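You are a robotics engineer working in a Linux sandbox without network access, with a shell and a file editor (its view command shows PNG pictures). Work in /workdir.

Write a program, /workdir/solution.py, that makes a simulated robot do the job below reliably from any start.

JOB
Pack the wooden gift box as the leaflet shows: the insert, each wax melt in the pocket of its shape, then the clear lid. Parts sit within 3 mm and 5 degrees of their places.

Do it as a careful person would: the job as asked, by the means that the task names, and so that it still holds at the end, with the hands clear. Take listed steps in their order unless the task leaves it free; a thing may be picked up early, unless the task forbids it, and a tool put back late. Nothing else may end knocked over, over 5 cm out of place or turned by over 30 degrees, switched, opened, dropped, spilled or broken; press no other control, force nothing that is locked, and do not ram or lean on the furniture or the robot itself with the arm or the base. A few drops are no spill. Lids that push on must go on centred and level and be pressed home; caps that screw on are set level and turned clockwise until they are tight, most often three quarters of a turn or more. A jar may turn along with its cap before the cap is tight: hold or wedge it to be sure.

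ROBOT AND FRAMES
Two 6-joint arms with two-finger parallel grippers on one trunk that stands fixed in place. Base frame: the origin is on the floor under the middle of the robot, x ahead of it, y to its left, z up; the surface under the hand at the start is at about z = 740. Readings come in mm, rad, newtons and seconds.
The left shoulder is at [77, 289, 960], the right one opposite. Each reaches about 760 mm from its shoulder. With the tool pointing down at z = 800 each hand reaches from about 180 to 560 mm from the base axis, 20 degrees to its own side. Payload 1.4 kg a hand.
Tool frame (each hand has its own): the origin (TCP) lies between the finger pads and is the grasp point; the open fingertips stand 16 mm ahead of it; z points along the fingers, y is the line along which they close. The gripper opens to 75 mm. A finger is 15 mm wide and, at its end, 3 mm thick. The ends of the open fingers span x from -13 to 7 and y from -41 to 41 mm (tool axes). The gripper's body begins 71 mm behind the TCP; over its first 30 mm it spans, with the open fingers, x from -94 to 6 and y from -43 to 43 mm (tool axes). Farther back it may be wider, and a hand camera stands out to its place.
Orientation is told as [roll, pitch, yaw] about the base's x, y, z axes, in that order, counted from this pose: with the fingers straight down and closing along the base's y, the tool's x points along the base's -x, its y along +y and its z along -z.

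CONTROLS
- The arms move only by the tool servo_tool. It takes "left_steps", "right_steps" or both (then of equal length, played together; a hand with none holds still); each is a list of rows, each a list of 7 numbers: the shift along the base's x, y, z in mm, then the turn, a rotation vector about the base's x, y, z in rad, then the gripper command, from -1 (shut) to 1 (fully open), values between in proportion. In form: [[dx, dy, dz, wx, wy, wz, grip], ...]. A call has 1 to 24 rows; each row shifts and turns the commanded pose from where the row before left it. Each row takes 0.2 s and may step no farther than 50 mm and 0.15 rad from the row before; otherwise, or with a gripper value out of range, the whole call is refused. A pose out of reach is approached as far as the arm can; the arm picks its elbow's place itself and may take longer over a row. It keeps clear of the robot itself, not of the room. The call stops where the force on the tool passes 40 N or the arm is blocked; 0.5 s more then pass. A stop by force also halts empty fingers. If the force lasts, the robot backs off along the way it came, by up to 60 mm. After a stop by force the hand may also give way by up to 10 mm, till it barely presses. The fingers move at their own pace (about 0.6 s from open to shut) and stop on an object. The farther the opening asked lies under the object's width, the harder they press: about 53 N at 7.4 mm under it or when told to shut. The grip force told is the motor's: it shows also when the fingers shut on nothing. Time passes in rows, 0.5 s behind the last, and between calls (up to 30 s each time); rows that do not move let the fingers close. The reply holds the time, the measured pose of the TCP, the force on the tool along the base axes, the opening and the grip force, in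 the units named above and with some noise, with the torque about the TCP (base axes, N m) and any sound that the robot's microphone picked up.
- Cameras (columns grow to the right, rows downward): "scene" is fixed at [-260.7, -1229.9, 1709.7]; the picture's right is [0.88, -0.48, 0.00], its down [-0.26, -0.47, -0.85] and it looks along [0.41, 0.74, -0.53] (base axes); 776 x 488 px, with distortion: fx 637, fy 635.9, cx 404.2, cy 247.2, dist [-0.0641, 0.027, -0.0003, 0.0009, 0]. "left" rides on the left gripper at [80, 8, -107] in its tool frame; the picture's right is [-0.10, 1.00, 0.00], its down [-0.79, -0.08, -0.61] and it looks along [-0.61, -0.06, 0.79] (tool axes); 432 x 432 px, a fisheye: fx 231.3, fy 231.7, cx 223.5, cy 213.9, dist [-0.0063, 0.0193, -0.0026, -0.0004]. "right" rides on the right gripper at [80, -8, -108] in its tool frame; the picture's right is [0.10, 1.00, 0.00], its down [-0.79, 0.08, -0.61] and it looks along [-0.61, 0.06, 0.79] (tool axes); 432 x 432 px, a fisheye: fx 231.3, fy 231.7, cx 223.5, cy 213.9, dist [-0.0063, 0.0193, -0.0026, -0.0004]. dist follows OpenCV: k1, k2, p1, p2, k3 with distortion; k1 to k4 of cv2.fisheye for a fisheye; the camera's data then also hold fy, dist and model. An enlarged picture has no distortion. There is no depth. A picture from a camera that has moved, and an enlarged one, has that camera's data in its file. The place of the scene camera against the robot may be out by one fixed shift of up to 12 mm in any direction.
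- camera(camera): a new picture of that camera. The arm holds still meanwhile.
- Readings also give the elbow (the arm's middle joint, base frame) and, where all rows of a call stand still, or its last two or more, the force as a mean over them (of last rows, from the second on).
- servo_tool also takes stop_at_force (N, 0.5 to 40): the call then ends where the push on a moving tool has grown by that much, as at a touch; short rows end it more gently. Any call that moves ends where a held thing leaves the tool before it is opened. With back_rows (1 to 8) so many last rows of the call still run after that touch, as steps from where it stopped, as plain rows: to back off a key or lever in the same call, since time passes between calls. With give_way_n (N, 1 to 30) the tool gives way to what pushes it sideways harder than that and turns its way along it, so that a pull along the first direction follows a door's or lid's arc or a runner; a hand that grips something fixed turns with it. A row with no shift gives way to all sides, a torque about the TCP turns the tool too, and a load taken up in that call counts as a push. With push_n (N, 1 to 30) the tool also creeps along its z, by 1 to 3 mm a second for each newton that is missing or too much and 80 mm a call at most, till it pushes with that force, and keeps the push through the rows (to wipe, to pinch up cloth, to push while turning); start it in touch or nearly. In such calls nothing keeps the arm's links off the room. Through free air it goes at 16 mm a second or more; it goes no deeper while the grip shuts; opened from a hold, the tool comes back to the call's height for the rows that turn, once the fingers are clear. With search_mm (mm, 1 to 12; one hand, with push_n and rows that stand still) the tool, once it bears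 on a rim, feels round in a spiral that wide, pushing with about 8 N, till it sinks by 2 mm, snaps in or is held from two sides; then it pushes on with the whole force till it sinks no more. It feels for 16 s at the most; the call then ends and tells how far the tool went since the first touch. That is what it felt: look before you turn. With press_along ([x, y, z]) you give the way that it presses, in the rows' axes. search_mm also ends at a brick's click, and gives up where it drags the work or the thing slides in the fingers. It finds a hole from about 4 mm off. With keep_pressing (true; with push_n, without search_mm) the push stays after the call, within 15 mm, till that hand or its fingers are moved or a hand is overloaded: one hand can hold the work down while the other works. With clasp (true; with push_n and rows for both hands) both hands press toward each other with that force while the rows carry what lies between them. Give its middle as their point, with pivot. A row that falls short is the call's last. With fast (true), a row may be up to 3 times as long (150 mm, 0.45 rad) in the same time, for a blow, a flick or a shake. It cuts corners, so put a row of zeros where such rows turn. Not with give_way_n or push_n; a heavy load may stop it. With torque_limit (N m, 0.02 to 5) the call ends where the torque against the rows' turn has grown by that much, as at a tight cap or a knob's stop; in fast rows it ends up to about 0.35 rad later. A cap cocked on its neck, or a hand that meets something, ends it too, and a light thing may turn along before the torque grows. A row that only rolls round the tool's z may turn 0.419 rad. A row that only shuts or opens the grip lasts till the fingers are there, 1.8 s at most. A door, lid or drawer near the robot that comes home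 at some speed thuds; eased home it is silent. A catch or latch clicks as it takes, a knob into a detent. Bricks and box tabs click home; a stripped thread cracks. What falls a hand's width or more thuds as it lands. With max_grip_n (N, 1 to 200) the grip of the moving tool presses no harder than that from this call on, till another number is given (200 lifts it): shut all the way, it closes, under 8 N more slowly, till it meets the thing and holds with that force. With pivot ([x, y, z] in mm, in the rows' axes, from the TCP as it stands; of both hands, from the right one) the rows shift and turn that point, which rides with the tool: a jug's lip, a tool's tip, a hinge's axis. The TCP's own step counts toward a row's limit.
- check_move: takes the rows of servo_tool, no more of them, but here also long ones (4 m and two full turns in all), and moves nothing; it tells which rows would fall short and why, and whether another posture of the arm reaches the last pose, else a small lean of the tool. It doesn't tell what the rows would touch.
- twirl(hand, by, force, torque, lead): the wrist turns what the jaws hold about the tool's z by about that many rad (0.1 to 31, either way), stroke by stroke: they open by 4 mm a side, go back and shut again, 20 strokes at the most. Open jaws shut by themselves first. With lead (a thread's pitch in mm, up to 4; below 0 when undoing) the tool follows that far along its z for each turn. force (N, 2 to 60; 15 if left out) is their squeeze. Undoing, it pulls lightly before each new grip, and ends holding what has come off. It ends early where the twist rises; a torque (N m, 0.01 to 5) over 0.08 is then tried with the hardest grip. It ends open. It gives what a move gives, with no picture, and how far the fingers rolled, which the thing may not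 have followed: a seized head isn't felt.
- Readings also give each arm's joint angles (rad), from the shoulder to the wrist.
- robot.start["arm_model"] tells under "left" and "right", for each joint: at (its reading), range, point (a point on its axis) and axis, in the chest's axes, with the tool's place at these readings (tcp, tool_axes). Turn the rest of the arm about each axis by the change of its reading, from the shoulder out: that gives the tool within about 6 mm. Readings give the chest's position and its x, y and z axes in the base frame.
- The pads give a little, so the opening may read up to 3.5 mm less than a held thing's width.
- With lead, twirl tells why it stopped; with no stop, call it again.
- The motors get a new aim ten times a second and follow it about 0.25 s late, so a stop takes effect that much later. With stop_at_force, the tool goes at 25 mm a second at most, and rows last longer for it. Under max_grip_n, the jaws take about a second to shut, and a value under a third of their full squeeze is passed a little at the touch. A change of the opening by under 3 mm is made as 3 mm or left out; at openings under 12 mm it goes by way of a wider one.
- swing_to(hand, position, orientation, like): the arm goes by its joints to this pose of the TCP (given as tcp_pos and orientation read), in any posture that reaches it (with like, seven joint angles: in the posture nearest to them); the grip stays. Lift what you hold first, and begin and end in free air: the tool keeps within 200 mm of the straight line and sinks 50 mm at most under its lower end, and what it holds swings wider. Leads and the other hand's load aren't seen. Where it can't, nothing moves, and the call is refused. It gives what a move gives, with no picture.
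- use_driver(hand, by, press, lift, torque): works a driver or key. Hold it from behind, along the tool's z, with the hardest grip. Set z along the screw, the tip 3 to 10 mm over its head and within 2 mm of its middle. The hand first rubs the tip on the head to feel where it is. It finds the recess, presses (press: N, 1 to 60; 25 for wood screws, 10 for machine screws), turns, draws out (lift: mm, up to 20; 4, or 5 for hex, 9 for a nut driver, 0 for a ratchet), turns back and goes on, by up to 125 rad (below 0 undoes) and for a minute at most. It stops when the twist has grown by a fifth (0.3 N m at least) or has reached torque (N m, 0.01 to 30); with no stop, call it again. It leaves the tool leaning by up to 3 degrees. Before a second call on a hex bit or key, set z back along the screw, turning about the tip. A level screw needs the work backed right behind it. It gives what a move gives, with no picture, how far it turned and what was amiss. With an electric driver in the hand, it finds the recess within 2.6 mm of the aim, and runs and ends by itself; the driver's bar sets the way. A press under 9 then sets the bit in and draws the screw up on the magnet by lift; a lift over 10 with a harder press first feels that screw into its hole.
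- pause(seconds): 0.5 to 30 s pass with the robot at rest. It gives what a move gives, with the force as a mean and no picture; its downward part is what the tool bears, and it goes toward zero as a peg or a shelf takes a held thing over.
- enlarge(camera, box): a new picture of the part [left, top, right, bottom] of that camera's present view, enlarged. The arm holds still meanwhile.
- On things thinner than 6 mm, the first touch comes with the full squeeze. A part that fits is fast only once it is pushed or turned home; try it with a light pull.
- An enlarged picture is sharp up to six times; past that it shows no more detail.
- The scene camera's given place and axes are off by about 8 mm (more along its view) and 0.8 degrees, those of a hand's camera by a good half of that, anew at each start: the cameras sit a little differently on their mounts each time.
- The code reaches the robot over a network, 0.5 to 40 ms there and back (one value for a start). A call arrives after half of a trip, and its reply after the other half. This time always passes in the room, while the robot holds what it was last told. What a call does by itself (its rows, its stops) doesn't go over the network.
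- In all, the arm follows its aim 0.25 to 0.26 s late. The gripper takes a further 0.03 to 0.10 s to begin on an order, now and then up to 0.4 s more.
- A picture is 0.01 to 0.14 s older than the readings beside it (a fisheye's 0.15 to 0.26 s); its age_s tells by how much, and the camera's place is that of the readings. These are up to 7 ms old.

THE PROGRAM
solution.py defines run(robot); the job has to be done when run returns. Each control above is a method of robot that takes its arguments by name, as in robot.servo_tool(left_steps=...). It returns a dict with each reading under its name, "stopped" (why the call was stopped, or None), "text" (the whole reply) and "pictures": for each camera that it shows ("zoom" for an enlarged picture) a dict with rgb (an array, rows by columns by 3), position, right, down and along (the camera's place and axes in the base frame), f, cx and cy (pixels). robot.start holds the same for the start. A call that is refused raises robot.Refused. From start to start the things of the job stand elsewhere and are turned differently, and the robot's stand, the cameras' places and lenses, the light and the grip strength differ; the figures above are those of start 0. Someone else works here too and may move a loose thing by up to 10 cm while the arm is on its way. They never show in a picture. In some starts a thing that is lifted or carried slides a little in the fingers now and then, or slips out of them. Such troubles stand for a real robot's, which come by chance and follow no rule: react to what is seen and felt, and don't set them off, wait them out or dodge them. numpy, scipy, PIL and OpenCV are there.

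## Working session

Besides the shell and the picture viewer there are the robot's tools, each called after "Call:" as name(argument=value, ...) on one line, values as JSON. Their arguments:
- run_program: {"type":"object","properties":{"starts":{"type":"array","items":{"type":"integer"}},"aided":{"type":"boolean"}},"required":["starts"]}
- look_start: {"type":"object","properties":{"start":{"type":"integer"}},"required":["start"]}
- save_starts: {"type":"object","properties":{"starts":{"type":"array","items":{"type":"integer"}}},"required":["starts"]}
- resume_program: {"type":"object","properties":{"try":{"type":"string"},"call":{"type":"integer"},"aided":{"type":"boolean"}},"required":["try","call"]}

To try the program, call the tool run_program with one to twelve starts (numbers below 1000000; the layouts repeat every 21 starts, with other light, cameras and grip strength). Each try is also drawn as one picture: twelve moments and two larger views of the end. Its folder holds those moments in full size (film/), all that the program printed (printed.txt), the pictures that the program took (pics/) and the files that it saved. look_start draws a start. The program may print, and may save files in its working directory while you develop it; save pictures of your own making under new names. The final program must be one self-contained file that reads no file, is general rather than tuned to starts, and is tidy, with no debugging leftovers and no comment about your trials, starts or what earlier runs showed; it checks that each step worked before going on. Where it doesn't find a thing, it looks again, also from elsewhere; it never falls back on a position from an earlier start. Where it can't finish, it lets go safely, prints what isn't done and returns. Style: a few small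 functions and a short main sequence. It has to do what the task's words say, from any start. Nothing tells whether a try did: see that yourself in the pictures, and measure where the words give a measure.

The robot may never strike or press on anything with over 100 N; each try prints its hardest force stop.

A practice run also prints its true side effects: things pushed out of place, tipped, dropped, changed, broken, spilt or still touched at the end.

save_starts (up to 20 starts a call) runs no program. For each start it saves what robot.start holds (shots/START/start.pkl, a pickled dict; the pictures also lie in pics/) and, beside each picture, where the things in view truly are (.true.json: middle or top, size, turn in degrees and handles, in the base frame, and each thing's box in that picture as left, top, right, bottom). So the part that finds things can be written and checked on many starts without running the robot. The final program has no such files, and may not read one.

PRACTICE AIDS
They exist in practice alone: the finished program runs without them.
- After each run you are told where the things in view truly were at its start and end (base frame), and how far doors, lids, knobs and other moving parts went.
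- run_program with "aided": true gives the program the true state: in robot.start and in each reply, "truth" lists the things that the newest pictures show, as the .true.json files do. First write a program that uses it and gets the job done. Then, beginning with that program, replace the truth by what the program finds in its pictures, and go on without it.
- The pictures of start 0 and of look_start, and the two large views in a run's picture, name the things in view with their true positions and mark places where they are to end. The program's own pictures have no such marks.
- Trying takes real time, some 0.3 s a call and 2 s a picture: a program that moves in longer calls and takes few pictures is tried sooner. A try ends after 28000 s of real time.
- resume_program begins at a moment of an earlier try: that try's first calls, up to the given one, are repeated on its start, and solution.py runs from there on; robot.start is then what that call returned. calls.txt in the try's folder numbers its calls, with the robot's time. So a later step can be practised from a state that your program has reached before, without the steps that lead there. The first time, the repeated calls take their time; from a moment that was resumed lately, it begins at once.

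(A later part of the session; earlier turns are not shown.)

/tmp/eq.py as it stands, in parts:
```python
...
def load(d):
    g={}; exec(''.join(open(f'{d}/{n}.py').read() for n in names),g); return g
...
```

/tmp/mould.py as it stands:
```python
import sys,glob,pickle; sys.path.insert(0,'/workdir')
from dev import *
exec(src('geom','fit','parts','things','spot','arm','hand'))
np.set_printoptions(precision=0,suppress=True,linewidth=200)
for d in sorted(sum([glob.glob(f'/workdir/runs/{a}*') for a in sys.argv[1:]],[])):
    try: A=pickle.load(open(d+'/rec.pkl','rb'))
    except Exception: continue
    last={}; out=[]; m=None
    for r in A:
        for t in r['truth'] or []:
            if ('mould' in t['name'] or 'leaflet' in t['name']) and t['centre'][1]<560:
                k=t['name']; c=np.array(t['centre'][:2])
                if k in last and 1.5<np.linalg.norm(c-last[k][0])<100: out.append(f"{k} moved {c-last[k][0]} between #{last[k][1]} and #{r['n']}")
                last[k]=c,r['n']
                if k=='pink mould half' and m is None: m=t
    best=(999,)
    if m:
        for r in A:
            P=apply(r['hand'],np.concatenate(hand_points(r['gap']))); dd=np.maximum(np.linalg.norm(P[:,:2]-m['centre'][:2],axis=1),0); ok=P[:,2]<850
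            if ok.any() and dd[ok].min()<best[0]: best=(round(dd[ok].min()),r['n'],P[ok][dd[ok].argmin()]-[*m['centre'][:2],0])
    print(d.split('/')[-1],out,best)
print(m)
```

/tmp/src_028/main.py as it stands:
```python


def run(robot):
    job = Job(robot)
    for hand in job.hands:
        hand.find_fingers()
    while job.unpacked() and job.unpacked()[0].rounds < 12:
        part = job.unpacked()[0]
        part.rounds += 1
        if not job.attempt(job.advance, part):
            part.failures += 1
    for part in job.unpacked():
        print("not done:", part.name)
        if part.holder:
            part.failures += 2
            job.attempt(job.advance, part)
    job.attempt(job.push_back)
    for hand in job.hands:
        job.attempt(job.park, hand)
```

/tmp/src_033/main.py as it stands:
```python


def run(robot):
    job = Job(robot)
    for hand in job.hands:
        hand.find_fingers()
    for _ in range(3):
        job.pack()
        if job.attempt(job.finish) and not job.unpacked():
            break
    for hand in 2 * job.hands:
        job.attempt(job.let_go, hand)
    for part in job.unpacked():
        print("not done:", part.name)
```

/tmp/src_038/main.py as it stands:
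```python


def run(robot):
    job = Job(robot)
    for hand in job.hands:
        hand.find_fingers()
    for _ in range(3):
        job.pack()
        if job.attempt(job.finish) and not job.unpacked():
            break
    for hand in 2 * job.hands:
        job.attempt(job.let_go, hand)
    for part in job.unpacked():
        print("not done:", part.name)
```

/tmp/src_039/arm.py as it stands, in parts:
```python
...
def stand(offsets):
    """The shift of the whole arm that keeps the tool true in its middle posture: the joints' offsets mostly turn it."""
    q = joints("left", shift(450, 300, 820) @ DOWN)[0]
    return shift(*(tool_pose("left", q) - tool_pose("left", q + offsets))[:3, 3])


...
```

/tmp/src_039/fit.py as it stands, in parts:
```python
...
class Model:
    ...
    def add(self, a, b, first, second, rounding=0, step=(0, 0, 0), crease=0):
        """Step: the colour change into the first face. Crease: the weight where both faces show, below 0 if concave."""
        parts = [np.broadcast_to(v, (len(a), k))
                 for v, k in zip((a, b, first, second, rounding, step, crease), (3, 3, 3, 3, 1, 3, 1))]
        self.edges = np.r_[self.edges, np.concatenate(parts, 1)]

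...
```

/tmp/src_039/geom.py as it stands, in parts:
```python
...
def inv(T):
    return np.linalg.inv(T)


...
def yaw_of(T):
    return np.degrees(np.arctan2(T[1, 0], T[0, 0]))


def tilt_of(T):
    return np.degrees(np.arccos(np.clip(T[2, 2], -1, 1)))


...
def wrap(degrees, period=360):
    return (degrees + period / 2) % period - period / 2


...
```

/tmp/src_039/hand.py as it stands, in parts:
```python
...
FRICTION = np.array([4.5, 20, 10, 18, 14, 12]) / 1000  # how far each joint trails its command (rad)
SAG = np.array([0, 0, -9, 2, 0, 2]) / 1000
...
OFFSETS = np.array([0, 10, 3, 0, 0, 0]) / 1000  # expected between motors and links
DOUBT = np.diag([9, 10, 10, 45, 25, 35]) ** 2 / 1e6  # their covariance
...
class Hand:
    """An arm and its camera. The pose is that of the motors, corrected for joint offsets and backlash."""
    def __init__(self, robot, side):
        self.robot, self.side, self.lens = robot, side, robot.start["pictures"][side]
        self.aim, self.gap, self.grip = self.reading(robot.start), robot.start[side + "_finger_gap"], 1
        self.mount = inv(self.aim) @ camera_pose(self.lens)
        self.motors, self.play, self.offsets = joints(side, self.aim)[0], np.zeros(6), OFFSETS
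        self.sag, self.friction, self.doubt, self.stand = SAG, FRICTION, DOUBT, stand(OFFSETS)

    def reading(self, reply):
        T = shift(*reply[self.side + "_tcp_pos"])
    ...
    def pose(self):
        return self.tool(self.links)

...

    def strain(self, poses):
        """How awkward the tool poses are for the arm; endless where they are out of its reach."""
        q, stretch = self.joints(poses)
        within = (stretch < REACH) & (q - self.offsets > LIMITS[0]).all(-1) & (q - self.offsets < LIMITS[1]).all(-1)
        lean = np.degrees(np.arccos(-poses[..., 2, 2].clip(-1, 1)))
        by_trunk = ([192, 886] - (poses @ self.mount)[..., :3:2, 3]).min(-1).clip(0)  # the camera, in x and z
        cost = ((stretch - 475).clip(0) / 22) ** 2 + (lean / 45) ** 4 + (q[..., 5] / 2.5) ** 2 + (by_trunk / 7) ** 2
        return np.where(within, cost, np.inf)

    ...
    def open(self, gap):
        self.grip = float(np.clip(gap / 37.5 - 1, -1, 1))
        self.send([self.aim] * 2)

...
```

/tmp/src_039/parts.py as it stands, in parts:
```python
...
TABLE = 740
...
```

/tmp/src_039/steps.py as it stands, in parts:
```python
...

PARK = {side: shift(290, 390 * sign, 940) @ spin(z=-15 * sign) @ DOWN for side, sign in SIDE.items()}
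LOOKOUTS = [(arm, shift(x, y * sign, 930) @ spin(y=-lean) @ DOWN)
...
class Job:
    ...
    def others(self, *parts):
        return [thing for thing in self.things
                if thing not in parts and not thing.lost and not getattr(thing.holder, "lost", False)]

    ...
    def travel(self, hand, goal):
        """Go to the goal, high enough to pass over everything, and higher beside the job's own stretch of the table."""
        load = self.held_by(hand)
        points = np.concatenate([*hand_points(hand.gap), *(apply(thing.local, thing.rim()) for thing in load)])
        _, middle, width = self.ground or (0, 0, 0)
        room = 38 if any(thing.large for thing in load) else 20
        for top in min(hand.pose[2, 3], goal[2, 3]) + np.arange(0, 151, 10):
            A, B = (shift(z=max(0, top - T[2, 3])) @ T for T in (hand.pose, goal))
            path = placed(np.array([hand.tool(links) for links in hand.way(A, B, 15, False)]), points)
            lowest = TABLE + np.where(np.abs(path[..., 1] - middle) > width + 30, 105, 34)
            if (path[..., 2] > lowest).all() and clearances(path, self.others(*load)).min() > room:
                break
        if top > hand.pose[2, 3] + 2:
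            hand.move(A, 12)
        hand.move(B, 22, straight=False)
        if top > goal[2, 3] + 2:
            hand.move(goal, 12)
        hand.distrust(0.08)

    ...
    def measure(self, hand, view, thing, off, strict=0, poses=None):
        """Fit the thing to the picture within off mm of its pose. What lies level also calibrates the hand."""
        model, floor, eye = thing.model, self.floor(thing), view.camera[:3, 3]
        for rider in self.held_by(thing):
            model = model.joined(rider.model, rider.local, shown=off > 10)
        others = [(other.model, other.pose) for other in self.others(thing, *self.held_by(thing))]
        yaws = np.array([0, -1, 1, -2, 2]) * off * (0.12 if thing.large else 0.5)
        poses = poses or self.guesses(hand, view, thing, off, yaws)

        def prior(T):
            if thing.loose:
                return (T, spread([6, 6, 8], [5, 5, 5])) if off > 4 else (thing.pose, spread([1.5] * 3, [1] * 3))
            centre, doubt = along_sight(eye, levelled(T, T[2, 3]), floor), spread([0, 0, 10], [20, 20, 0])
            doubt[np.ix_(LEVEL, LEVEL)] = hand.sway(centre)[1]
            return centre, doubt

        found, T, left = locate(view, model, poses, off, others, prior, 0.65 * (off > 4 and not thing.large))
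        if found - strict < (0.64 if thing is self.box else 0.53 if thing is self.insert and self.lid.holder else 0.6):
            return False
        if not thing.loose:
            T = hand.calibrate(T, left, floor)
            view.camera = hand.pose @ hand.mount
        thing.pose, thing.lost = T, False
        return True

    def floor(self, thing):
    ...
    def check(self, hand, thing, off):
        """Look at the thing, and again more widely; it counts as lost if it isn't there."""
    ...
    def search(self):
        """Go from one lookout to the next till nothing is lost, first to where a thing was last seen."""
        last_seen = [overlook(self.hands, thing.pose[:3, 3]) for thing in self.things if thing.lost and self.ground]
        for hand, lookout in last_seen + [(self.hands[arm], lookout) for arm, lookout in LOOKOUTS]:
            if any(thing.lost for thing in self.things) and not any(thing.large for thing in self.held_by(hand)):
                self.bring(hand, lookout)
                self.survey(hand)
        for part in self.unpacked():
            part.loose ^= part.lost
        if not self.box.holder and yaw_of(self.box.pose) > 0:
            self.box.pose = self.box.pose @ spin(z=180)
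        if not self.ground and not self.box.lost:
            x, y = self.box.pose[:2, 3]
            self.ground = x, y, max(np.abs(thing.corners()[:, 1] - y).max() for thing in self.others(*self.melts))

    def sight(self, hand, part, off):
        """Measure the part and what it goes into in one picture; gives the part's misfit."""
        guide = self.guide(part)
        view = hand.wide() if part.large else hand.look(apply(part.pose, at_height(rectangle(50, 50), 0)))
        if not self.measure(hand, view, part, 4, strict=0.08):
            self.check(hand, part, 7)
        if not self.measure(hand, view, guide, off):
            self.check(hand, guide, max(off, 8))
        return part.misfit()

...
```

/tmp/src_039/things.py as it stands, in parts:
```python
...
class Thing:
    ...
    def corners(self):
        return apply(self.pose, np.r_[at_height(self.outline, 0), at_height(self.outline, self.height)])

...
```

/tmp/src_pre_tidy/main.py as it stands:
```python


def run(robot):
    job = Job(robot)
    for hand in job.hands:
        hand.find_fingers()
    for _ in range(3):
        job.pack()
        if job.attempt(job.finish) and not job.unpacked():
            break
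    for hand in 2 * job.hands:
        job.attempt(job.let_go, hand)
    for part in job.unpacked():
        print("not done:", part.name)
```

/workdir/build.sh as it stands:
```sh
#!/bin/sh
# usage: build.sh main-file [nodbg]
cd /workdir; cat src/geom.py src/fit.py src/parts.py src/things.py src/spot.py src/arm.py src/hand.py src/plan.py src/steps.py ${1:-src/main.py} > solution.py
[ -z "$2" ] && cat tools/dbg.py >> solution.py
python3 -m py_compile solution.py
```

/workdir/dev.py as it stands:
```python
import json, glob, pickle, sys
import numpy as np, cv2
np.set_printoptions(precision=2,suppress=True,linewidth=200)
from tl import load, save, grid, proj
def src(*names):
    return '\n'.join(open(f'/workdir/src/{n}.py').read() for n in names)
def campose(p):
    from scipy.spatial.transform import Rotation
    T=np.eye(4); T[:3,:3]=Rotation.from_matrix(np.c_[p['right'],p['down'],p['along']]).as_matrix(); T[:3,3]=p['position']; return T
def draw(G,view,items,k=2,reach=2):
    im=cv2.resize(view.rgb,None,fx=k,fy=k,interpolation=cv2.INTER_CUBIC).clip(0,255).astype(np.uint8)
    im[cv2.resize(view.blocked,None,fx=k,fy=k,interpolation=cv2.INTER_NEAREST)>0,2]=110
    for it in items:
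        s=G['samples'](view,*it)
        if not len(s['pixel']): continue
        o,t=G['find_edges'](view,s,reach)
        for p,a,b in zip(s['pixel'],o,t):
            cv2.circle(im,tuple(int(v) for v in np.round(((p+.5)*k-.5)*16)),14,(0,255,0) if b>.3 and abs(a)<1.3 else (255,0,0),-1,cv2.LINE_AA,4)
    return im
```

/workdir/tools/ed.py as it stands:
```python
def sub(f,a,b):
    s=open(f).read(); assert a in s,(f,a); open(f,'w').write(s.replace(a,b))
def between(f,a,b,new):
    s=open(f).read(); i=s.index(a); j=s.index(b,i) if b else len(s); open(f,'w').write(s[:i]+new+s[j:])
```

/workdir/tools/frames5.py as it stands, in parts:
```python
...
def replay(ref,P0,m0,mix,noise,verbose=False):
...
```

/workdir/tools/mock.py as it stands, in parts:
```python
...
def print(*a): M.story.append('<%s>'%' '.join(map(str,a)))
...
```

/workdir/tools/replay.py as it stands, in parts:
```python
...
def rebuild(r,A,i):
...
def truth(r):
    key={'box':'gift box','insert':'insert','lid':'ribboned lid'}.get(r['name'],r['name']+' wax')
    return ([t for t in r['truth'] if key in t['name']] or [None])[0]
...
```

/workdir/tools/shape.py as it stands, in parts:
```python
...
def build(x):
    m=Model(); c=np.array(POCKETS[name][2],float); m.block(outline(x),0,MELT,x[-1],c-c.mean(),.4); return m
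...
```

View /workdir/v/f.png

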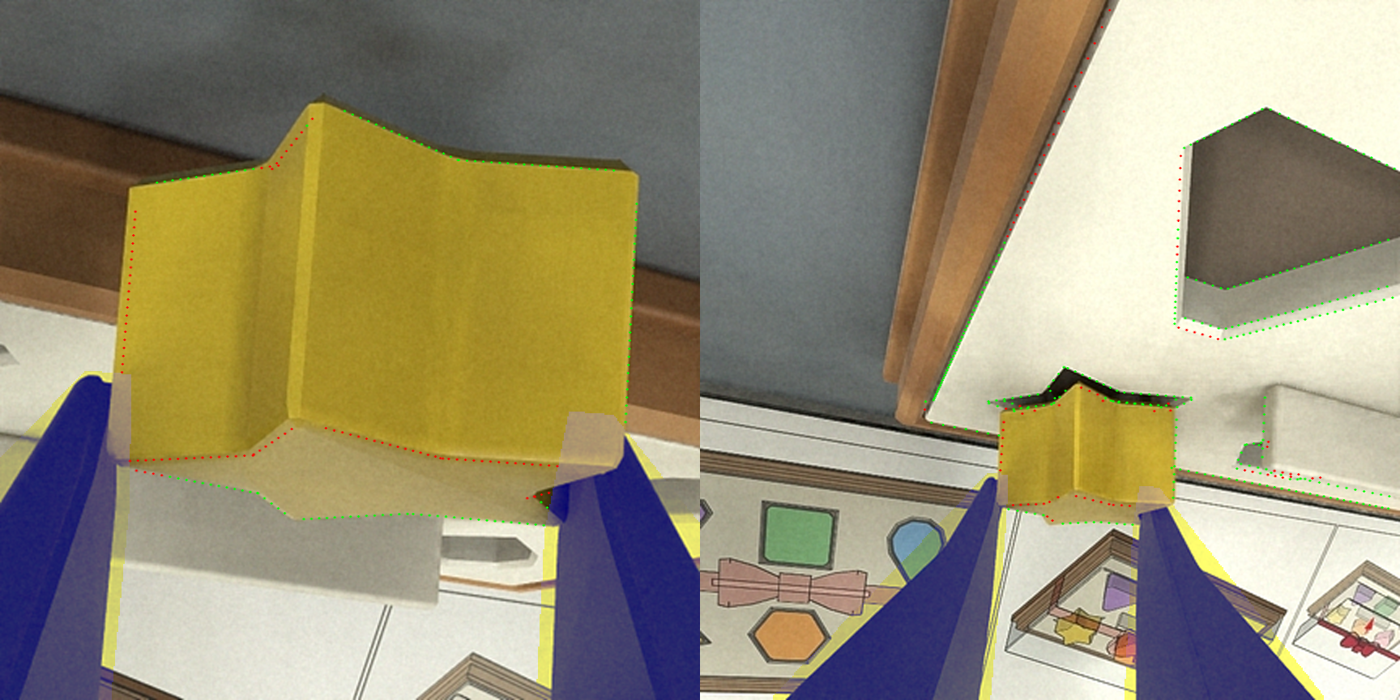

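```bash
cd /workdir && cat > /tmp/r111.py <<'E'
import sys; sys.path.insert(0,'/workdir/tools')
from replay import *
import replay
rows=[]
for d in sorted(glob.glob('/workdir/runs/039_*')):
    A=pickle.load(open(d+'/rec.pkl','rb')); M=[r for r in A if 'found' in r]
    for i,r in enumerate(M[:-1]):
        nx=M[i+1]
        if not r['held'] or r['name'] in('insert','lid') or nx['name']!='insert' or nx['n']!=r['n']: continue
        first=nx['args'][0][0]==20
        if not first and not (d.endswith('111') and r['name']=='star' and r['n'] in (126,130,137,145)): continue
        t0=truth(r); ti=truth(nx)
        if not t0 or not ti: continue
        out=[]
        for off in (4,7):
            job,h,v,t=rebuild(r,A,i); job.measure(h,v,t,off); f,T,_=replay.L['r']
            e=wrap((yaw_of(T)-yaw_of(nx['pose']))-(t0['yaw']-ti['yaw']),360/len(t.turns))
            rel=inv(nx['pose'])@T; out+=[f,e,tilt_of(rel)-t0['tilt'],rel[2,3]-(t0['foot_top_z'][0]-746)]
        rows.append(out)
        if abs(out[1])>2.5 or abs(out[5])>2.5 or not first: print(d[-3:],r['n'],r['name'],'narrow %.2f yaw %.1f tilt %.1f z %.1f | wide %.2f yaw %.1f tilt %.1f z %.1f'%tuple(out))
R=np.array(rows); np.set_printoptions(precision=2); print(len(R),'mean',R.mean(0),'std',R.std(0))
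E
python3 /tmp/r111.py
```

```text
105 148 hexagon narrow 0.95 yaw -0.5 tilt -1.3 z -1.1 | wide 0.95 yaw -4.6 tilt -0.4 z -0.8
110 166 hexagon narrow 0.95 yaw 1.1 tilt 0.7 z 5.2 | wide 0.95 yaw 2.6 tilt 0.9 z 5.1
111 124 star narrow 0.69 yaw 6.3 tilt -1.9 z 3.3 | wide 0.88 yaw 0.6 tilt -1.3 z 3.2
111 126 star narrow 0.74 yaw 7.1 tilt -2.8 z 1.5 | wide 0.93 yaw 1.5 tilt -0.8 z 1.4
111 130 star narrow 0.77 yaw 6.3 tilt -2.6 z 2.0 | wide 0.95 yaw 0.7 tilt -1.0 z 1.9
111 137 star narrow 0.77 yaw 5.8 tilt -2.7 z 1.3 | wide 0.91 yaw 0.5 tilt -1.4 z 1.2
111 145 star narrow 0.72 yaw 5.0 tilt -2.5 z 1.4 | wide 0.89 yaw 0.3 tilt -1.4 z 1.3
64 mean [ 0.92  0.6  -0.84  0.95  0.94  0.02 -0.37  0.88] std [0.07 1.72 0.8  1.57 0.04 1.03 0.75 1.54]
```

```bash
cd /workdir && PYTHONPATH=tools python3 - <<'E'
from ed import *
f='src/steps.py'
sub(f,'''PARK = {''','''ENOUGH = 0.6  # the share of a thing's edges that a fit has to find
PARK = {''')
sub(f,'''"""Fit the thing to the picture within off mm of its pose. What lies level also calibrates the hand."""''',
'''"""Fit the thing to the picture within off mm of its pose; gives the share of edges found, or 0 if too few.

        What lies level also calibrates the hand."""''')
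sub(f,'''        if found - strict < (0.64 if thing is self.box else 0.53 if thing is self.insert and self.lid.holder else 0.6):
            return False
''','''        under_lid = thing is self.insert and self.lid.holder
        if found < ENOUGH + strict + (0.04 if thing is self.box else -0.07 if under_lid else 0):
            return 0
''')
sub(f,'''        thing.pose, thing.lost = T, False
        return True
''','''        thing.pose, thing.lost = T, False
        return found
''')
sub(f,'''        if not self.measure(hand, view, part, 4, strict=0.08):
            self.check(hand, part, 7)
''','''        found = self.measure(hand, view, part, 4, strict=0.08)
        if not found:
            self.check(hand, part, 7)
        elif found < 0.85 and not part.large:  # it may have slid in the fingers
            self.measure(hand, view, part, 7, strict=found + 0.08 - ENOUGH)
''')
sub(f,'''        _, middle, width = self.ground or (0, 0, 0)
''','')
sub(f,'''np.where(np.abs(path[..., 1] - middle) > width + 30, 105, 34)''','''np.where(hand.astray(path) > 30, 105, 34)''')
sub(f,'''            self.ground = x, y, max(np.abs(thing.corners()[:, 1] - y).max() for thing in self.others(*self.melts))
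''','''            self.ground = x, y, max(np.abs(thing.corners()[:, 1] - y).max() for thing in self.others(*self.melts))
            for hand in self.hands:
                hand.lane = self.ground[1:]
''')
f='src/hand.py'
sub(f,'''        self.sag, self.friction, self.doubt, self.stand = SAG, FRICTION, DOUBT, stand(OFFSETS)
''','''        self.sag, self.friction, self.doubt, self.stand = SAG, FRICTION, DOUBT, stand(OFFSETS)
        self.lane = 0, 0  # the middle and half the width of the job's stretch of the table
''')
sub(f,'''    def strain(self, poses):
''','''    def astray(self, points):
        """How far the points lie beside the job's stretch of the table, where other things stand."""
        return np.abs(points[..., 1] - self.lane[0]) - self.lane[1]

    def strain(self, poses):
''')
between(f,'        by_trunk = ([192, 886]','        return np.where(within, cost','''        camera = (poses @ self.mount)[..., :3, 3]
        by_trunk = np.minimum(192 - camera[..., 0], 886 - camera[..., 2]).clip(0)
        by_neighbours = np.minimum(self.astray(camera) + 10, TABLE + 125 - camera[..., 2]).clip(0, 25)
        cost = ((stretch - 475).clip(0) / 22) ** 2 + (lean / 45) ** 4 + (q[..., 5] / 2.5) ** 2
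        cost += (by_trunk / 7) ** 2 + (by_neighbours / 6) ** 2
''')
E
./build.sh && (timeout 500 python3 tools/mock.py 3 0 1 2 3 4 5 6 7 8 9 10 11 12 13 14 15 18 > /tmp/mock_after.txt 2>&1; diff /tmp/mock_before.txt /tmp/mock_after.txt | cut -c1-140); sed -n 40,80p tools/mock.py | cut -c1-220
```

```text
1,11c1,11
< 0 203 SSS insR21 staR24 hexR33 heaR0 v heaR36 triR12 squR18 droR30 shove-20 lidL3 v lidR33
< 1 162 SSSS insR12 staR18 hexR21 heaR27 triR3 squR9 droR18 lidL42
< 2 178 SS insR45 v insL24 staL36 hexL30 heaL27 triL24 squL24 droL12 shove-20 lidL30
< 3 164 SSSS insR15 staR15 hexR21 heaR27 triR3 squR9 droL3 lidL33
< 4 178 SSS insR27 staR30 hexR33 heaR42 triR18 squR24 droR42 shove-40 lidL36 shove40
< 5 192 S shove-50 insR45 staR42 hexL45 heaL42 triR30 squL36 droL12 v droL27 shove-90 lidL33 shove140 {hit lid}
< 6 180 SSS insR45 staR45 hexL42 heaL39 triR30 squL36 droL24 shove-80 lidL30 shove80
< 7 221 SSS insR18 v insR39 staL0 v staR39 hexR45 heaL42 triR27 squR36 droL39 shove-80 lidL39 shove80
< 8 201 SSS insR39 staR42 hexR45 heaR21 v heaL48 triR30 squR36 droL33 shove-100 lidL36 shove100
< 9 160 SSSS insR18 staR15 hexL12 heaL0 triR3 squL0 droL0 lidL6
< 10 183 SSSS insR18 staR21 hexL30 heaR0 v heaL24 triR21 squR15 droR27 lidL33
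---
> 0 215 SSS insR3 v insR21 staR24 hexR33 heaR0 v heaR36 triR12 squR18 droR30 shove-20 lidL3 v lidR33
> 1 162 SSSS insR6 staR18 hexR21 heaR27 triR3 squR9 droR18 lidL42
> 2 179 SS insR0 v insL33 staL36 hexL30 heaL27 triL24 squL24 droL12 shove-20 lidL30
> 3 163 SSSS insR9 staR15 hexR21 heaR27 triR3 squR9 droL3 lidL33
> 4 188 SSS insR0 v insR27 staR30 hexR33 heaR42 triR18 squR24 droR42 shove-40 lidL36 shove40
> 5 203 S shove-50 insR3 v insR45 staR42 hexL45 heaL42 triR30 squL36 droL12 v droL27 shove-90 lidL33 shove140 {hit lid}
> 6 199 SSS insR0 v insL42 staR42 hexL42 heaL39 triR30 squL36 droL24 shove-80 lidL30 shove80
> 7 221 SSS insR0 v insR39 staL0 v staR39 hexR45 heaL42 triR27 squR36 droL39 shove-80 lidL39 shove80
> 8 213 SSS insR27 v insR42 staR42 hexR45 heaR21 v heaL48 triR30 squR36 droL33 shove-100 lidL36 shove100
> 9 173 SSSS insR0 v insR18 staR15 hexL12 heaL0 triR3 squL0 droL0 lidL6
> 10 200 SSSS insR0 v insR18 staR21 hexL30 heaR0 v heaL24 triR21 squR15 droR27 lidL33
13,15c13,15
< 12 182 SSSS insR21 staR24 hexR30 heaR36 triR18 squR18 droR24 shove-20 lidL18 v lidR30
< 13 196 SSSS insR30 staR30 hexR36 heaL36 triR18 squR27 droL0 v droL21 shove-40 lidL39 shove39
< 14 166 SS insR48 staL36 hexL30 heaL36 triL24 squL18 droL12 shove-20 lidL30
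---
> 12 194 SSSS insR0 v insR21 staR24 hexR30 heaR36 triR18 squR18 droR24 shove-20 lidL18 v lidR30
> 13 222 SSSS insR0 v insR30 staR30 hexR36 heaL36 triR18 squR27 droL0 v droL21 shove-40 lidL21 v lidL39 shove39
> 14 178 SS insR0 v insL42 staL36 hexL30 heaL36 triL24 squL18 droL12 shove-20 lidL30
17c17
< 18 183 S insR21 v insL27 staL45 hexL42 heaL39 triL33 squL30 droL24 shove-90 lidL27 shove89
---
> 18 182 S insR6 v insL27 staL45 hexL42 heaL39 triL33 squL30 droL24 shove-90 lidL27 shove89
        gap=(rows[-1][6]+1)*37.5; held=[t for t in s.things.values() if t.holder is h]
        if gap==0 and not held:
            h.gap=0
            for t in s.things.values():
                for g,w in t.grips:
                    if np.linalg.norm((t.pose@g-h.pose)[:3,3])<5.5 and angle(inv(t.pose@g)@h.pose)<5: h.gap=w; t.pass_to(h)
        elif gap:
            h.gap=gap
            for t in held:
                t.pass_to(None)
                if t.misfit()[0]<9:
                    t.pose=t.goal()
                    box.pass_to(ins) if t is ins else t.pass_to(ins)
                else: t.pose=levelled(t.pose,TABLE)
        return s.reply()
    def warn(s,w):
        if '{%s}'%w not in s.story[-3:]: s.story.append('{%s}'%w)
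def lookat(hand,*a,**k):
    v=View(dict(rgb=np.full((391,690,3),99,np.uint8),f=230,cx=345,cy=299),hand.pose@hand.mount); return v
Hand.wide=Hand.zoom=lookat; Hand.find_fingers=lambda h:True
def likely_poses(view,thing):
    t=M.things[thing.name]
    if np.linalg.norm(t.pose[:2,3]-view.camera[:2,3])<420 and view.shows(view.pixels(t.corners())).all(): yield t.pose
def fallen_poses(view,thing): return [thing.pose]
def measure(job,hand,view,thing,off,strict=0,poses=None):
    T=hand.pose@inv(M.h[hand.side].pose)@M.things[thing.name].pose
    if not thing.loose: T=hand.calibrate(T,spread([.2]*3,[.5]*3),job.floor(thing))
    thing.pose=T; thing.lost=False; return True
Job.measure=measure
def hook(name,f):
    g=getattr(Job,name)
    def h(*a,**k): f(*a,**k); return g(*a,**k)
    setattr(Job,name,h)
hook('pick',lambda j,h,p,g,w:M.story.append('%s%s%d'%(p.name[:3],h.side[0].upper(),round(180-tilt_of(p.pose@g)))))
hook('put_down',lambda *a:M.story.append('v')); hook('survey',lambda *a:M.story.append('S'))
def sh(j,tip,gap,leans,by): M.story.append('shove%d'%by); M.tray=i=M.things['box'].holder or M.things['box']; M.after=i.pose@shift(y=by)
hook('shove',sh); _rise=Hand.rise
def rise(h,by,step=6):
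    if by==45 and getattr(M,'after',None) is not None: M.tray.pose=M.after; M.after=None
    _rise(h,by,step)
Hand.rise=rise
```

```bash
cd /workdir && PYTHONPATH=tools python3 - <<'E'
from ed import *
f='src/steps.py'
sub(f,'''        room = 38 if any''','''        _, middle, width = self.ground or (0, 0, 0)
        room = 38 if any''')
sub(f,'''np.where(hand.astray(path) > 30, 105, 34)''','''np.where(np.abs(path[..., 1] - middle) > width + 30, 105, 34)''')
sub(f,'''            self.ground = x, y, max(np.abs(thing.corners()[:, 1] - y).max() for thing in self.others(*self.melts))
            for hand in self.hands:
                hand.lane = self.ground[1:]
''','''            width = max(np.abs(thing.corners()[:, 1] - y).max() for thing in self.others(*self.melts))
            self.ground = x, y, width
            for hand in self.hands:
                hand.border = y + width
''')
f='src/hand.py'
sub(f,'''        self.lane = 0, 0  # the middle and half the width of the job's stretch of the table
''','''        self.border = np.inf  # the y beyond which the tall things of the neighbouring work stand
''')
between(f,'    def astray(self','    def strain','')
sub(f,'''np.minimum(self.astray(camera) + 10, TABLE + 125 - camera[..., 2]).clip(0, 25)''','''np.minimum(camera[..., 1] + 10 - self.border, TABLE + 125 - camera[..., 2]).clip(0, 25)''')
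E
./build.sh && (timeout 500 python3 tools/mock.py 3 0 1 2 3 4 5 6 7 8 9 10 11 12 13 14 15 18 > /tmp/mock_after.txt 2>&1; diff /tmp/mock_before.txt /tmp/mock_after.txt | cut -c1-140); awk 'length>120' src/*.py; for s in 1 2 4 5; do python3 tools/mock.py $s 13 0 | cut -c1-140; done
```

```text
11c11
< 10 183 SSSS insR18 staR21 hexL30 heaR0 v heaL24 triR21 squR15 droR27 lidL33
---
> 10 184 SSSS insR18 staR21 hexL30 heaR0 v heaL24 triR21 squR15 droR27 lidL33
14c14
< 13 196 SSSS insR30 staR30 hexR36 heaL36 triR18 squR27 droL0 v droL21 shove-40 lidL39 shove39
---
> 13 210 SSSS insR30 staR30 hexR36 heaL36 triR18 squR27 droL0 v droL21 shove-40 lidL21 v lidL39 shove39
13 210 SSSS insR27 staR27 hexR33 heaL33 triR15 squR24 droL0 v droL21 shove-30 lidL0 v lidR36 shove30
0 193 SSS insR21 staR27 hexR33 heaR45 triR12 squR18 droL27 shove-20 lidL9 v lidR33
13 200 SSSS insR27 staR30 hexR33 heaL36 triR18 squR24 droL33 shove-40 lidL0 v lidR36 shove40
0 193 SSS insR21 staR27 hexR33 heaR36 triR12 squR18 droR24 shove-30 lidL6 v lidR30 shove30
13 199 SSSS insR24 staR27 hexR33 heaL30 triR15 squR21 droL21 shove-30 lidL15 v lidR33 shove29
0 191 SSS insR21 staR27 hexR33 heaR36 triR12 squR18 droL27 shove-20 lidL9 v lidR33
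13 214 SSSS insR27 staR30 hexR33 heaL30 triR18 squR24 droL0 v droL21 shove-40 lidL12 v lidL36 shove40
0 198 SSS insR21 staR27 hexR33 heaR36 triR15 squR21 droR27 shove-30 lidL0 v lidR30 shove29
```

```bash
cd /workdir && ./build.sh && cp -r src /tmp/src_040
```

```text
(no output)
```

Call:
run_program(starts=[34,55,76,84,132], aided=true)

```text
start 34: the program ran to its end; ended at 792 s after 486 calls; force stops 0; side effects: none; picture: runs/040_start34/film.png
truly, at the start (base frame, mm): cream box insert middle [493.0, -232.0, 754.0], turned -5.0 degrees; pink heart wax melt middle [427.0, -4.0, 751.0], turned 123.0 degrees; orange hexagon wax melt middle [385.0, 90.0, 751.0], turned 63.0 degrees; yellow star wax melt middle [347.0, -239.0, 751.0], turned 101.0 degrees; blue drop wax melt middle [393.0, 250.0, 751.0], turned 112.0 degrees; green square wax melt middle [335.0, -84.0, 751.0], turned -93.0 degrees; purple triangle wax melt middle [340.0, -26.0, 751.0], turned 139.0 degrees; clear ribboned lid middle [559.0, 211.0, 767.0], turned 94.0 degrees; mould funnel middle [423.0, 365.0, 754.0], turned -80.0 degrees; pink mould half middle [528.0, 370.0, 786.0], turned -70.0 degrees; wooden gift box middle [568.0, -25.0, 749.0], turned -90.0 degrees; yellow mould band middle [393.0, 465.0, 746.0], turned -99.0 degrees; steel mould foot middle [508.0, 515.0, 757.0], turned -90.0 degrees; leaflet middle [778.0, -67.0, 873.0], turned -90.0 degrees
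truly, at the end (base frame, mm): cream box insert middle [561.0, -25.0, 760.0], turned -93.0 degrees; pink heart wax melt middle [595.0, 35.0, 761.0], turned -93.0 degrees; orange hexagon wax melt middle [592.0, -27.0, 761.0], turned 27.0 degrees; yellow star wax melt middle [589.0, -87.0, 761.0], turned 53.0 degrees; blue drop wax melt middle [534.0, 39.0, 761.0], turned -92.0 degrees; green square wax melt middle [529.0, -24.0, 761.0], turned -92.0 degrees; purple triangle wax melt middle [524.0, -90.0, 761.0], turned 148.0 degrees; clear ribboned lid middle [563.0, -24.0, 773.0], turned 87.0 degrees; mould funnel middle [423.0, 365.0, 754.0], turned -80.0 degrees; yellow mould band middle [393.0, 465.0, 746.0], turned -99.0 degrees; red mould band middle [393.0, 565.0, 746.0], turned -85.0 degrees; pink mould half middle [528.0, 370.0, 786.0], turned -70.0 degrees; steel mould foot middle [508.0, 515.0, 757.0], turned -90.0 degrees; blue mould band middle [423.0, 665.0, 746.0], turned -78.0 degrees; pink mould half middle [528.0, 655.0, 786.0], turned 75.0 degrees
stopped in row 6 (right hand): the held thing left the tool; the commanded pose is now the measured one

start 55: the program ran to its end; ended at 813 s after 526 calls; force stops 0; side effects: none; picture: runs/040_start55/film.png
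truly, at the start (base frame, mm): cream box insert middle [493.0, -232.0, 754.0], turned -5.0 degrees; pink heart wax melt middle [427.0, -4.0, 751.0], turned 123.0 degrees; orange hexagon wax melt middle [385.0, 90.0, 751.0], turned 63.0 degrees; yellow star wax melt middle [347.0, -239.0, 751.0], turned 101.0 degrees; blue drop wax melt middle [393.0, 250.0, 751.0], turned 112.0 degrees; green square wax melt middle [335.0, -84.0, 751.0], turned -93.0 degrees; purple triangle wax melt middle [340.0, -26.0, 751.0], turned 139.0 degrees; clear ribboned lid middle [559.0, 211.0, 767.0], turned 94.0 degrees; mould funnel middle [423.0, 365.0, 754.0], turned -80.0 degrees; pink mould half middle [528.0, 370.0, 786.0], turned -70.0 degrees; wooden gift box middle [568.0, -25.0, 749.0], turned -90.0 degrees; yellow mould band middle [393.0, 465.0, 746.0], turned -99.0 degrees; steel mould foot middle [508.0, 515.0, 757.0], turned -90.0 degrees
truly, at the end (base frame, mm): cream box insert middle [547.0, -24.0, 760.0], turned -92.0 degrees; pink heart wax melt middle [579.0, 38.0, 761.0], turned -92.0 degrees; orange hexagon wax melt middle [579.0, -24.0, 761.0], turned 26.0 degrees; yellow star wax melt middle [576.0, -87.0, 761.0], turned 126.0 degrees; blue drop wax melt middle [519.0, 39.0, 761.0], turned -91.0 degrees; green square wax melt middle [515.0, -23.0, 761.0], turned -91.0 degrees; purple triangle wax melt middle [512.0, -87.0, 761.0], turned 148.0 degrees; clear ribboned lid middle [547.0, -23.0, 773.0], turned 88.0 degrees; mould funnel middle [423.0, 365.0, 754.0], turned -80.0 degrees; yellow mould band middle [393.0, 465.0, 746.0], turned -99.0 degrees; red mould band middle [393.0, 565.0, 746.0], turned -85.0 degrees; pink mould half middle [528.0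, 370.0, 786.0], turned -70.0 degrees; steel mould foot middle [508.0, 515.0, 757.0], turned -90.0 degrees; blue mould band middle [423.0, 665.0, 746.0], turned -78.0 degrees; pink mould half middle [528.0, 655.0, 786.0], turned 75.0 degrees

start 76: the program ran to its end; ended at 774 s after 491 calls; force stops 0; side effects: none; picture: runs/040_start76/film.png
truly, at the start (base frame, mm): cream box insert middle [493.0, -232.0, 754.0], turned -5.0 degrees; pink heart wax melt middle [427.0, -4.0, 751.0], turned 123.0 degrees; orange hexagon wax melt middle [385.0, 90.0, 751.0], turned 63.0 degrees; yellow star wax melt middle [347.0, -239.0, 751.0], turned 101.0 degrees; blue drop wax melt middle [393.0, 250.0, 751.0], turned 112.0 degrees; green square wax melt middle [335.0, -84.0, 751.0], turned -93.0 degrees; purple triangle wax melt middle [340.0, -26.0, 751.0], turned 139.0 degrees; clear ribboned lid middle [559.0, 211.0, 767.0], turned 94.0 degrees; mould funnel middle [423.0, 365.0, 754.0], turned -80.0 degrees; wooden gift box middle [568.0, -25.0, 749.0], turned -90.0 degrees; pink mould half middle [528.0, 370.0, 786.0], turned -70.0 degrees; yellow mould band middle [393.0, 465.0, 746.0], turned -99.0 degrees
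truly, at the end (base frame, mm): cream box insert middle [542.0, -25.0, 760.0], turned -92.0 degrees; pink heart wax melt middle [575.0, 36.0, 761.0], turned -92.0 degrees; orange hexagon wax melt middle [575.0, -26.0, 761.0], turned 27.0 degrees; yellow star wax melt middle [571.0, -89.0, 761.0], turned 125.0 degrees; blue drop wax melt middle [515.0, 38.0, 761.0], turned -92.0 degrees; green square wax melt middle [511.0, -25.0, 761.0], turned -91.0 degrees; purple triangle wax melt middle [507.0, -90.0, 761.0], turned 148.0 degrees; clear ribboned lid middle [544.0, -24.0, 773.0], turned -92.0 degrees; mould funnel middle [423.0, 365.0, 754.0], turned -80.0 degrees; yellow mould band middle [393.0, 465.0, 746.0], turned -99.0 degrees; red mould band middle [393.0, 565.0, 746.0], turned -85.0 degrees; pink mould half middle [528.0, 370.0, 786.0], turned -70.0 degrees; steel mould foot middle [508.0, 515.0, 757.0], turned -90.0 degrees; blue mould band middle [423.0, 665.0, 746.0], turned -78.0 degrees; pink mould half middle [528.0, 655.0, 786.0], turned 75.0 degrees

start 84: the program ran to its end; ended at 649 s after 425 calls; force stops 0; side effects: none; picture: runs/040_start84/film.png
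truly, at the start (base frame, mm): cream box insert middle [518.0, -296.0, 754.0], turned -5.0 degrees; pink heart wax melt middle [434.0, -168.0, 751.0], turned 159.0 degrees; orange hexagon wax melt middle [388.0, 204.0, 751.0], turned -90.0 degrees; yellow star wax melt middle [366.0, 34.0, 751.0], turned -151.0 degrees; blue drop wax melt middle [416.0, -91.0, 751.0], turned -172.0 degrees; green square wax melt middle [349.0, -142.0, 751.0], turned -12.0 degrees; purple triangle wax melt middle [452.0, -22.0, 751.0], turned 25.0 degrees; clear ribboned lid middle [527.0, 157.0, 767.0], turned -90.0 degrees; mould funnel middle [423.0, 315.0, 754.0], turned -80.0 degrees; pink mould half middle [528.0, 320.0, 786.0], turned -70.0 degrees; wooden gift box middle [568.0, -75.0, 749.0], turned -90.0 degrees; yellow mould band middle [393.0, 415.0, 746.0], turned -99.0 degrees
truly, at the end (base frame, mm): cream box insert middle [564.0, -77.0, 760.0], turned -91.0 degrees; pink heart wax melt middle [595.0, -16.0, 761.0], turned -91.0 degrees; orange hexagon wax melt middle [595.0, -78.0, 761.0], turned -91.0 degrees; yellow star wax melt middle [596.0, -141.0, 761.0], turned -165.0 degrees; blue drop wax melt middle [534.0, -15.0, 761.0], turned -88.0 degrees; green square wax melt middle [531.0, -77.0, 761.0], turned -1.0 degrees; purple triangle wax melt middle [529.0, -136.0, 761.0], turned 28.0 degrees; clear ribboned lid middle [565.0, -76.0, 773.0], turned 89.0 degrees; yellow mould band middle [393.0, 415.0, 746.0], turned -99.0 degrees; mould funnel middle [423.0, 315.0, 754.0], turned -80.0 degrees; red mould band middle [393.0, 515.0, 746.0], turned -85.0 degrees; pink mould half middle [528.0, 320.0, 786.0], turned -70.0 degrees; steel mould foot middle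 [508.0, 465.0, 757.0], turned -90.0 degrees; blue mould band middle [423.0, 615.0, 746.0], turned -78.0 degrees; pink mould half middle [528.0, 605.0, 786.0], turned 75.0 degrees; pin stand middle [513.0, 700.0, 767.0], turned -90.0 degrees

start 132: the program ran to its end; ended at 730 s after 443 calls; force stops 0; side effects: none; picture: runs/040_start132/film.png
truly, at the start (base frame, mm): cream box insert middle [569.0, -212.0, 754.0], turned 1.0 degrees; pink heart wax melt middle [397.0, 64.0, 751.0], turned -175.0 degrees; orange hexagon wax melt middle [405.0, 131.0, 751.0], turned -28.0 degrees; yellow star wax melt middle [473.0, -12.0, 751.0], turned 55.0 degrees; blue drop wax melt middle [403.0, -69.0, 751.0], turned 165.0 degrees; green square wax melt middle [478.0, -108.0, 751.0], turned 47.0 degrees; purple triangle wax melt middle [484.0, 87.0, 751.0], turned 78.0 degrees; clear ribboned lid middle [597.0, 268.0, 767.0], turned -9.0 degrees; wooden gift box middle [618.0, 25.0, 749.0], turned -90.0 degrees; mould funnel middle [473.0, 415.0, 754.0], turned -80.0 degrees
truly, at the end (base frame, mm): cream box insert middle [613.0, 28.0, 760.0], turned -88.0 degrees; pink heart wax melt middle [642.0, 91.0, 761.0], turned -87.0 degrees; orange hexagon wax melt middle [645.0, 29.0, 761.0], turned -29.0 degrees; yellow star wax melt middle [645.0, -32.0, 761.0], turned 55.0 degrees; blue drop wax melt middle [583.0, 89.0, 761.0], turned -87.0 degrees; green square wax melt middle [581.0, 27.0, 761.0], turned 92.0 degrees; purple triangle wax melt middle [581.0, -32.0, 761.0], turned 33.0 degrees; clear ribboned lid middle [615.0, 28.0, 773.0], turned -88.0 degrees; mould funnel middle [473.0, 415.0, 754.0], turned -80.0 degrees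; yellow mould band middle [443.0, 515.0, 746.0], turned -99.0 degrees; pink mould half middle [578.0, 420.0, 786.0], turned -70.0 degrees; red mould band middle [443.0, 615.0, 746.0], turned -85.0 degrees; steel mould foot middle [558.0, 565.0, 757.0], turned -90.0 degrees; blue mould band middle [473.0, 715.0, 746.0], turned -78.0 degrees
```

```bash
cd /workdir && cat > tools/check.py <<'E'
"""check.py < lines 'start  x y z yaw' x (insert heart hexagon star drop square triangle lid) [+ box x y yaw] : worst error against the places"""
import sys,numpy as np
P=dict(heart=((-62,32),360,-.9),hexagon=((0,32),60,0),star=((62,32),72,2),drop=((-62,-32),360,2.2),square=((0,-32),90,0),triangle=((62,-32),120,3.8),lid=((0,0),180,0))
R=lambda d:np.array([[np.cos(np.radians(d)),-np.sin(np.radians(d))],[np.sin(np.radians(d)),np.cos(np.radians(d))]])
def check(n,v):
    v=np.array(v,float).reshape(-1,4); I=v[0]; out=[]
    for (k,(pl,per,c)),t in zip(P.items(),v[1:]):
        d=t[:2]-R(t[3])@[0,c]-I[:2]-R(I[3])@pl; out.append((np.linalg.norm(d),abs((t[3]-I[3]+per/2)%per-per/2),abs(t[2]-(773 if k=='lid' else 761)),k))
    m=out[:-1]; print(n,'insert z %d yaw %d | melts worst %.1f mm %.0f deg dz %d | lid to insert %.1f mm %.0f deg dz %d'%(I[2],I[3],max(o[0] for o in m),max(o[1] for o in m),max(o[2] for o in m),*out[-1][:3]))
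if __name__=='__main__':
    for l in sys.stdin:
        w=l.split()
        if w: check(w[0],w[1:])
E
python3 tools/check.py <<'E'
34 561 -25 760 -93 595 35 761 -93 592 -27 761 27 589 -87 761 53 534 39 761 -92 529 -24 761 -92 524 -90 761 148 563 -24 773 87
55 547 -24 760 -92 579 38 761 -92 579 -24 761 26 576 -87 761 126 519 39 761 -91 515 -23 761 -91 512 -87 761 148 547 -23 773 88
76 542 -25 760 -92 575 36 761 -92 575 -26 761 27 571 -89 761 125 515 38 761 -92 511 -25 761 -91 507 -90 761 148 544 -24 773 -92
84 564 -77 760 -91 595 -16 761 -91 595 -78 761 -91 596 -141 761 -165 534 -15 761 -88 531 -77 761 -1 529 -136 761 28 565 -76 773 89
132 613 28 760 -88 642 91 761 -87 645 29 761 -29 645 -32 761 55 583 89 761 -87 581 27 761 92 581 -32 761 33 615 28 773 -88
E
python3 /tmp/mould.py 040 | head -5; python3 tools/sum.py 040 | cut -c1-200 | awk '{printf "%s%s", ($0 ~ /^040/ ? "\n" : " |"), $0}' | sed 's/ leave//g; s/#[0-9]*//g; s/  */ /g' | cut -c1-700
```

```text
34 insert z 760 yaw -93 | melts worst 1.6 mm 2 deg dz 0 | lid to insert 2.2 mm 0 deg dz 0
55 insert z 760 yaw -92 | melts worst 1.7 mm 2 deg dz 0 | lid to insert 1.0 mm 0 deg dz 0
76 insert z 760 yaw -92 | melts worst 1.5 mm 1 deg dz 0 | lid to insert 2.2 mm 0 deg dz 0
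84 insert z 760 yaw -91 | melts worst 1.4 mm 3 deg dz 0 | lid to insert 1.4 mm 0 deg dz 0
132 insert z 760 yaw -88 | melts worst 1.9 mm 1 deg dz 0 | lid to insert 2.0 mm 0 deg dz 0
040_start132 [] (122, 382, array([   3., -122.,  830.]))
040_start34 [] (124, 317, array([-81., -93., 838.]))
040_start55 [] (123, 356, array([-81., -93., 837.]))
040_start76 [] (123, 330, array([-81., -92., 837.]))
040_start84 [] (147, 351, array([  15., -146.,  827.]))

040_start132 S S S | inseR down | inseL in (1.4 4.1) | starR in (0.7 0.3) | hexaL down | hexaL in (0.7 0.1) | hearL in (0.9 0.0) | triaR in (1.1 4.2) | squaL in (0.7 4.3) | dropL in (0.3 5.9) | shove | inspect | lidL in (1.1 2.7) | inspect | shove | END calls 443 sim 730 cpu 66
040_start34 S S S S | inseR in (3.9 17.8) (1.7 14.2) (1.7 2.2) | starR < stopped in row 6 (right hand): the held thing left the tool; the c> S | starR in (1.7 5.3) | hexaR in (0.4 -0.3) | hearR down | hearL in (0.8 2.7) | triaR in (0.5 -0.7) | squaR in (0.6 3.6) | dropL down | dropL in (0.9 0.0) | shove | inspect | lidL down | lidR in (1.6 2.9) | inspect | shove | END calls 486 sim 792 cpu 77
040_start55 S S S | inseR in (3.9 14.3) (3.0 4.1) | starR in (0.8 0.6) | hexaR in (0.6 6.3) | hearR down | hearL in (0.6 0.1) | triaR in (0.6 5.8) | squaR in (1.1 2.4) | dropL down | dropL in (0.7 4.0) | shove | inspect | lidL down | lidR in (1.8 5.0) | inspect | END calls 526 sim 814 cpu 74
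040_start76 S S S S | inseR in (2.1 11.1) (2.8 0.7) | starR in (1.3 2.0) | hexaR in (1.2 7.0) | hearR down | hearL in (0.5 2.3) | triaR in (0.3 1.6) | squaR down | squaR in (1.2 0.6) | dropL down | dropL in (0.7 2.9) | shove | inspect | lidL down | lidR in (1.5 3.2) | inspect | END calls 491 sim 774 cpu 75
040_start84 S S S | inseR in (1.5 7.2) | starR in (2.0 7.0) (1.2 4.8) | hexaR in (0.8 0.3) | hearR in (0.4 4.3) | triaR in (0.9 1.2) | squaR in (0.7 2.7) | dropR in (0.8 6.2) | inspect | lidL down | lidR in (1.6 5.0) | inspect | END calls 425 sim 649 cpu 59
```

```bash
cd /workdir && python3 - <<'E'
import pickle,json,glob
A=pickle.load(open('runs/040_start76/rec.pkl','rb'))
keys=set(); names=set()
for r in A:
    for t in r['truth'] or []: keys|=set(t); names.add(t['name'])
print(keys); print(sorted(names))
d=json.load(open(sorted(glob.glob('shots/0/pics/*.true.json'))[0])); print(type(d), list(d)[:5] if isinstance(d,dict) else d[0])
E
ls start0 start0/pics
```

```text
{'size', 'centre', 'foot_top_z', 'tilt', 'yaw', 'name'}
['blue drop wax melt', 'blue mould band', 'clear ribboned lid', 'cream box insert', 'green square wax melt', 'leaflet', 'mould funnel', 'orange hexagon wax melt', 'pink heart wax melt', 'pink mould half', 'purple triangle wax melt', 'red mould band', 'steel mould foot', 'wooden gift box', 'yellow mould band', 'yellow star wax melt']
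<class 'dict'> ['time_s', 'things']
start0:
pics

start0/pics:
000_left.json
000_left.png
000_right.json
000_right.png
000_scene.json
000_scene.png
```

View /workdir/start0/pics/000_scene.png

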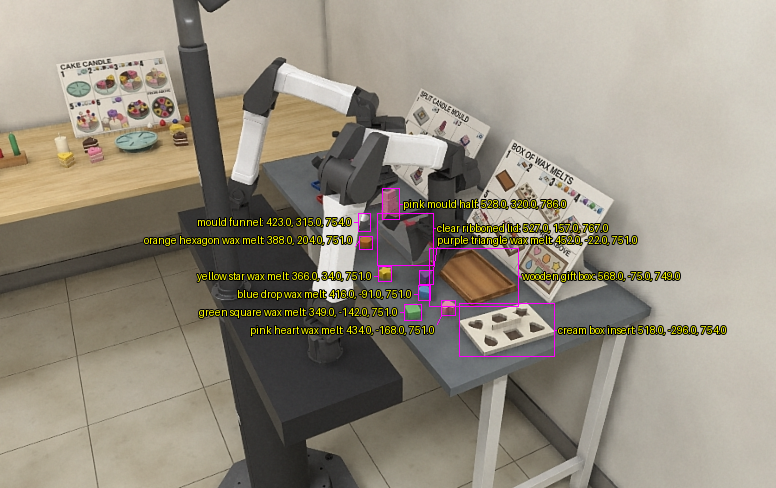

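```bash
cd /workdir && ./build.sh src/main.py nodbg && cp solution.py /tmp/final_v1.py && md5sum solution.py && wc -l solution.py && grep -nE 'open\(|pickle|truth|import ' solution.py | grep -v 'hand.open\|def open'; grep -niE '#.*(run [0-9]|start [0-9]|trial|earlier|debug|todo)' solution.py; tail -16 solution.py
```

```text
a3996b86e3081203a89a52658381fa6c  solution.py
1512 solution.py
7:from contextlib import suppress
8:from itertools import product
9:from operator import itemgetter
11:import cv2
12:import numpy as np
13:from scipy.spatial import ConvexHull
14:from scipy.spatial.transform import Rotation
            self.put_aside(part)
        self.park(hand)


def run(robot):
    job = Job(robot)
    job.attempt(job.prepare)
    for _ in range(3):
        job.pack()
        finished = job.attempt(job.finish) and not job.unpacked()
        if finished:
            break
    for hand in 2 * job.hands:
        job.attempt(job.let_go, hand)
    if not finished:
        print("not done:", ", ".join(part.name for part in job.unpacked()) or "the last check of the box")
```

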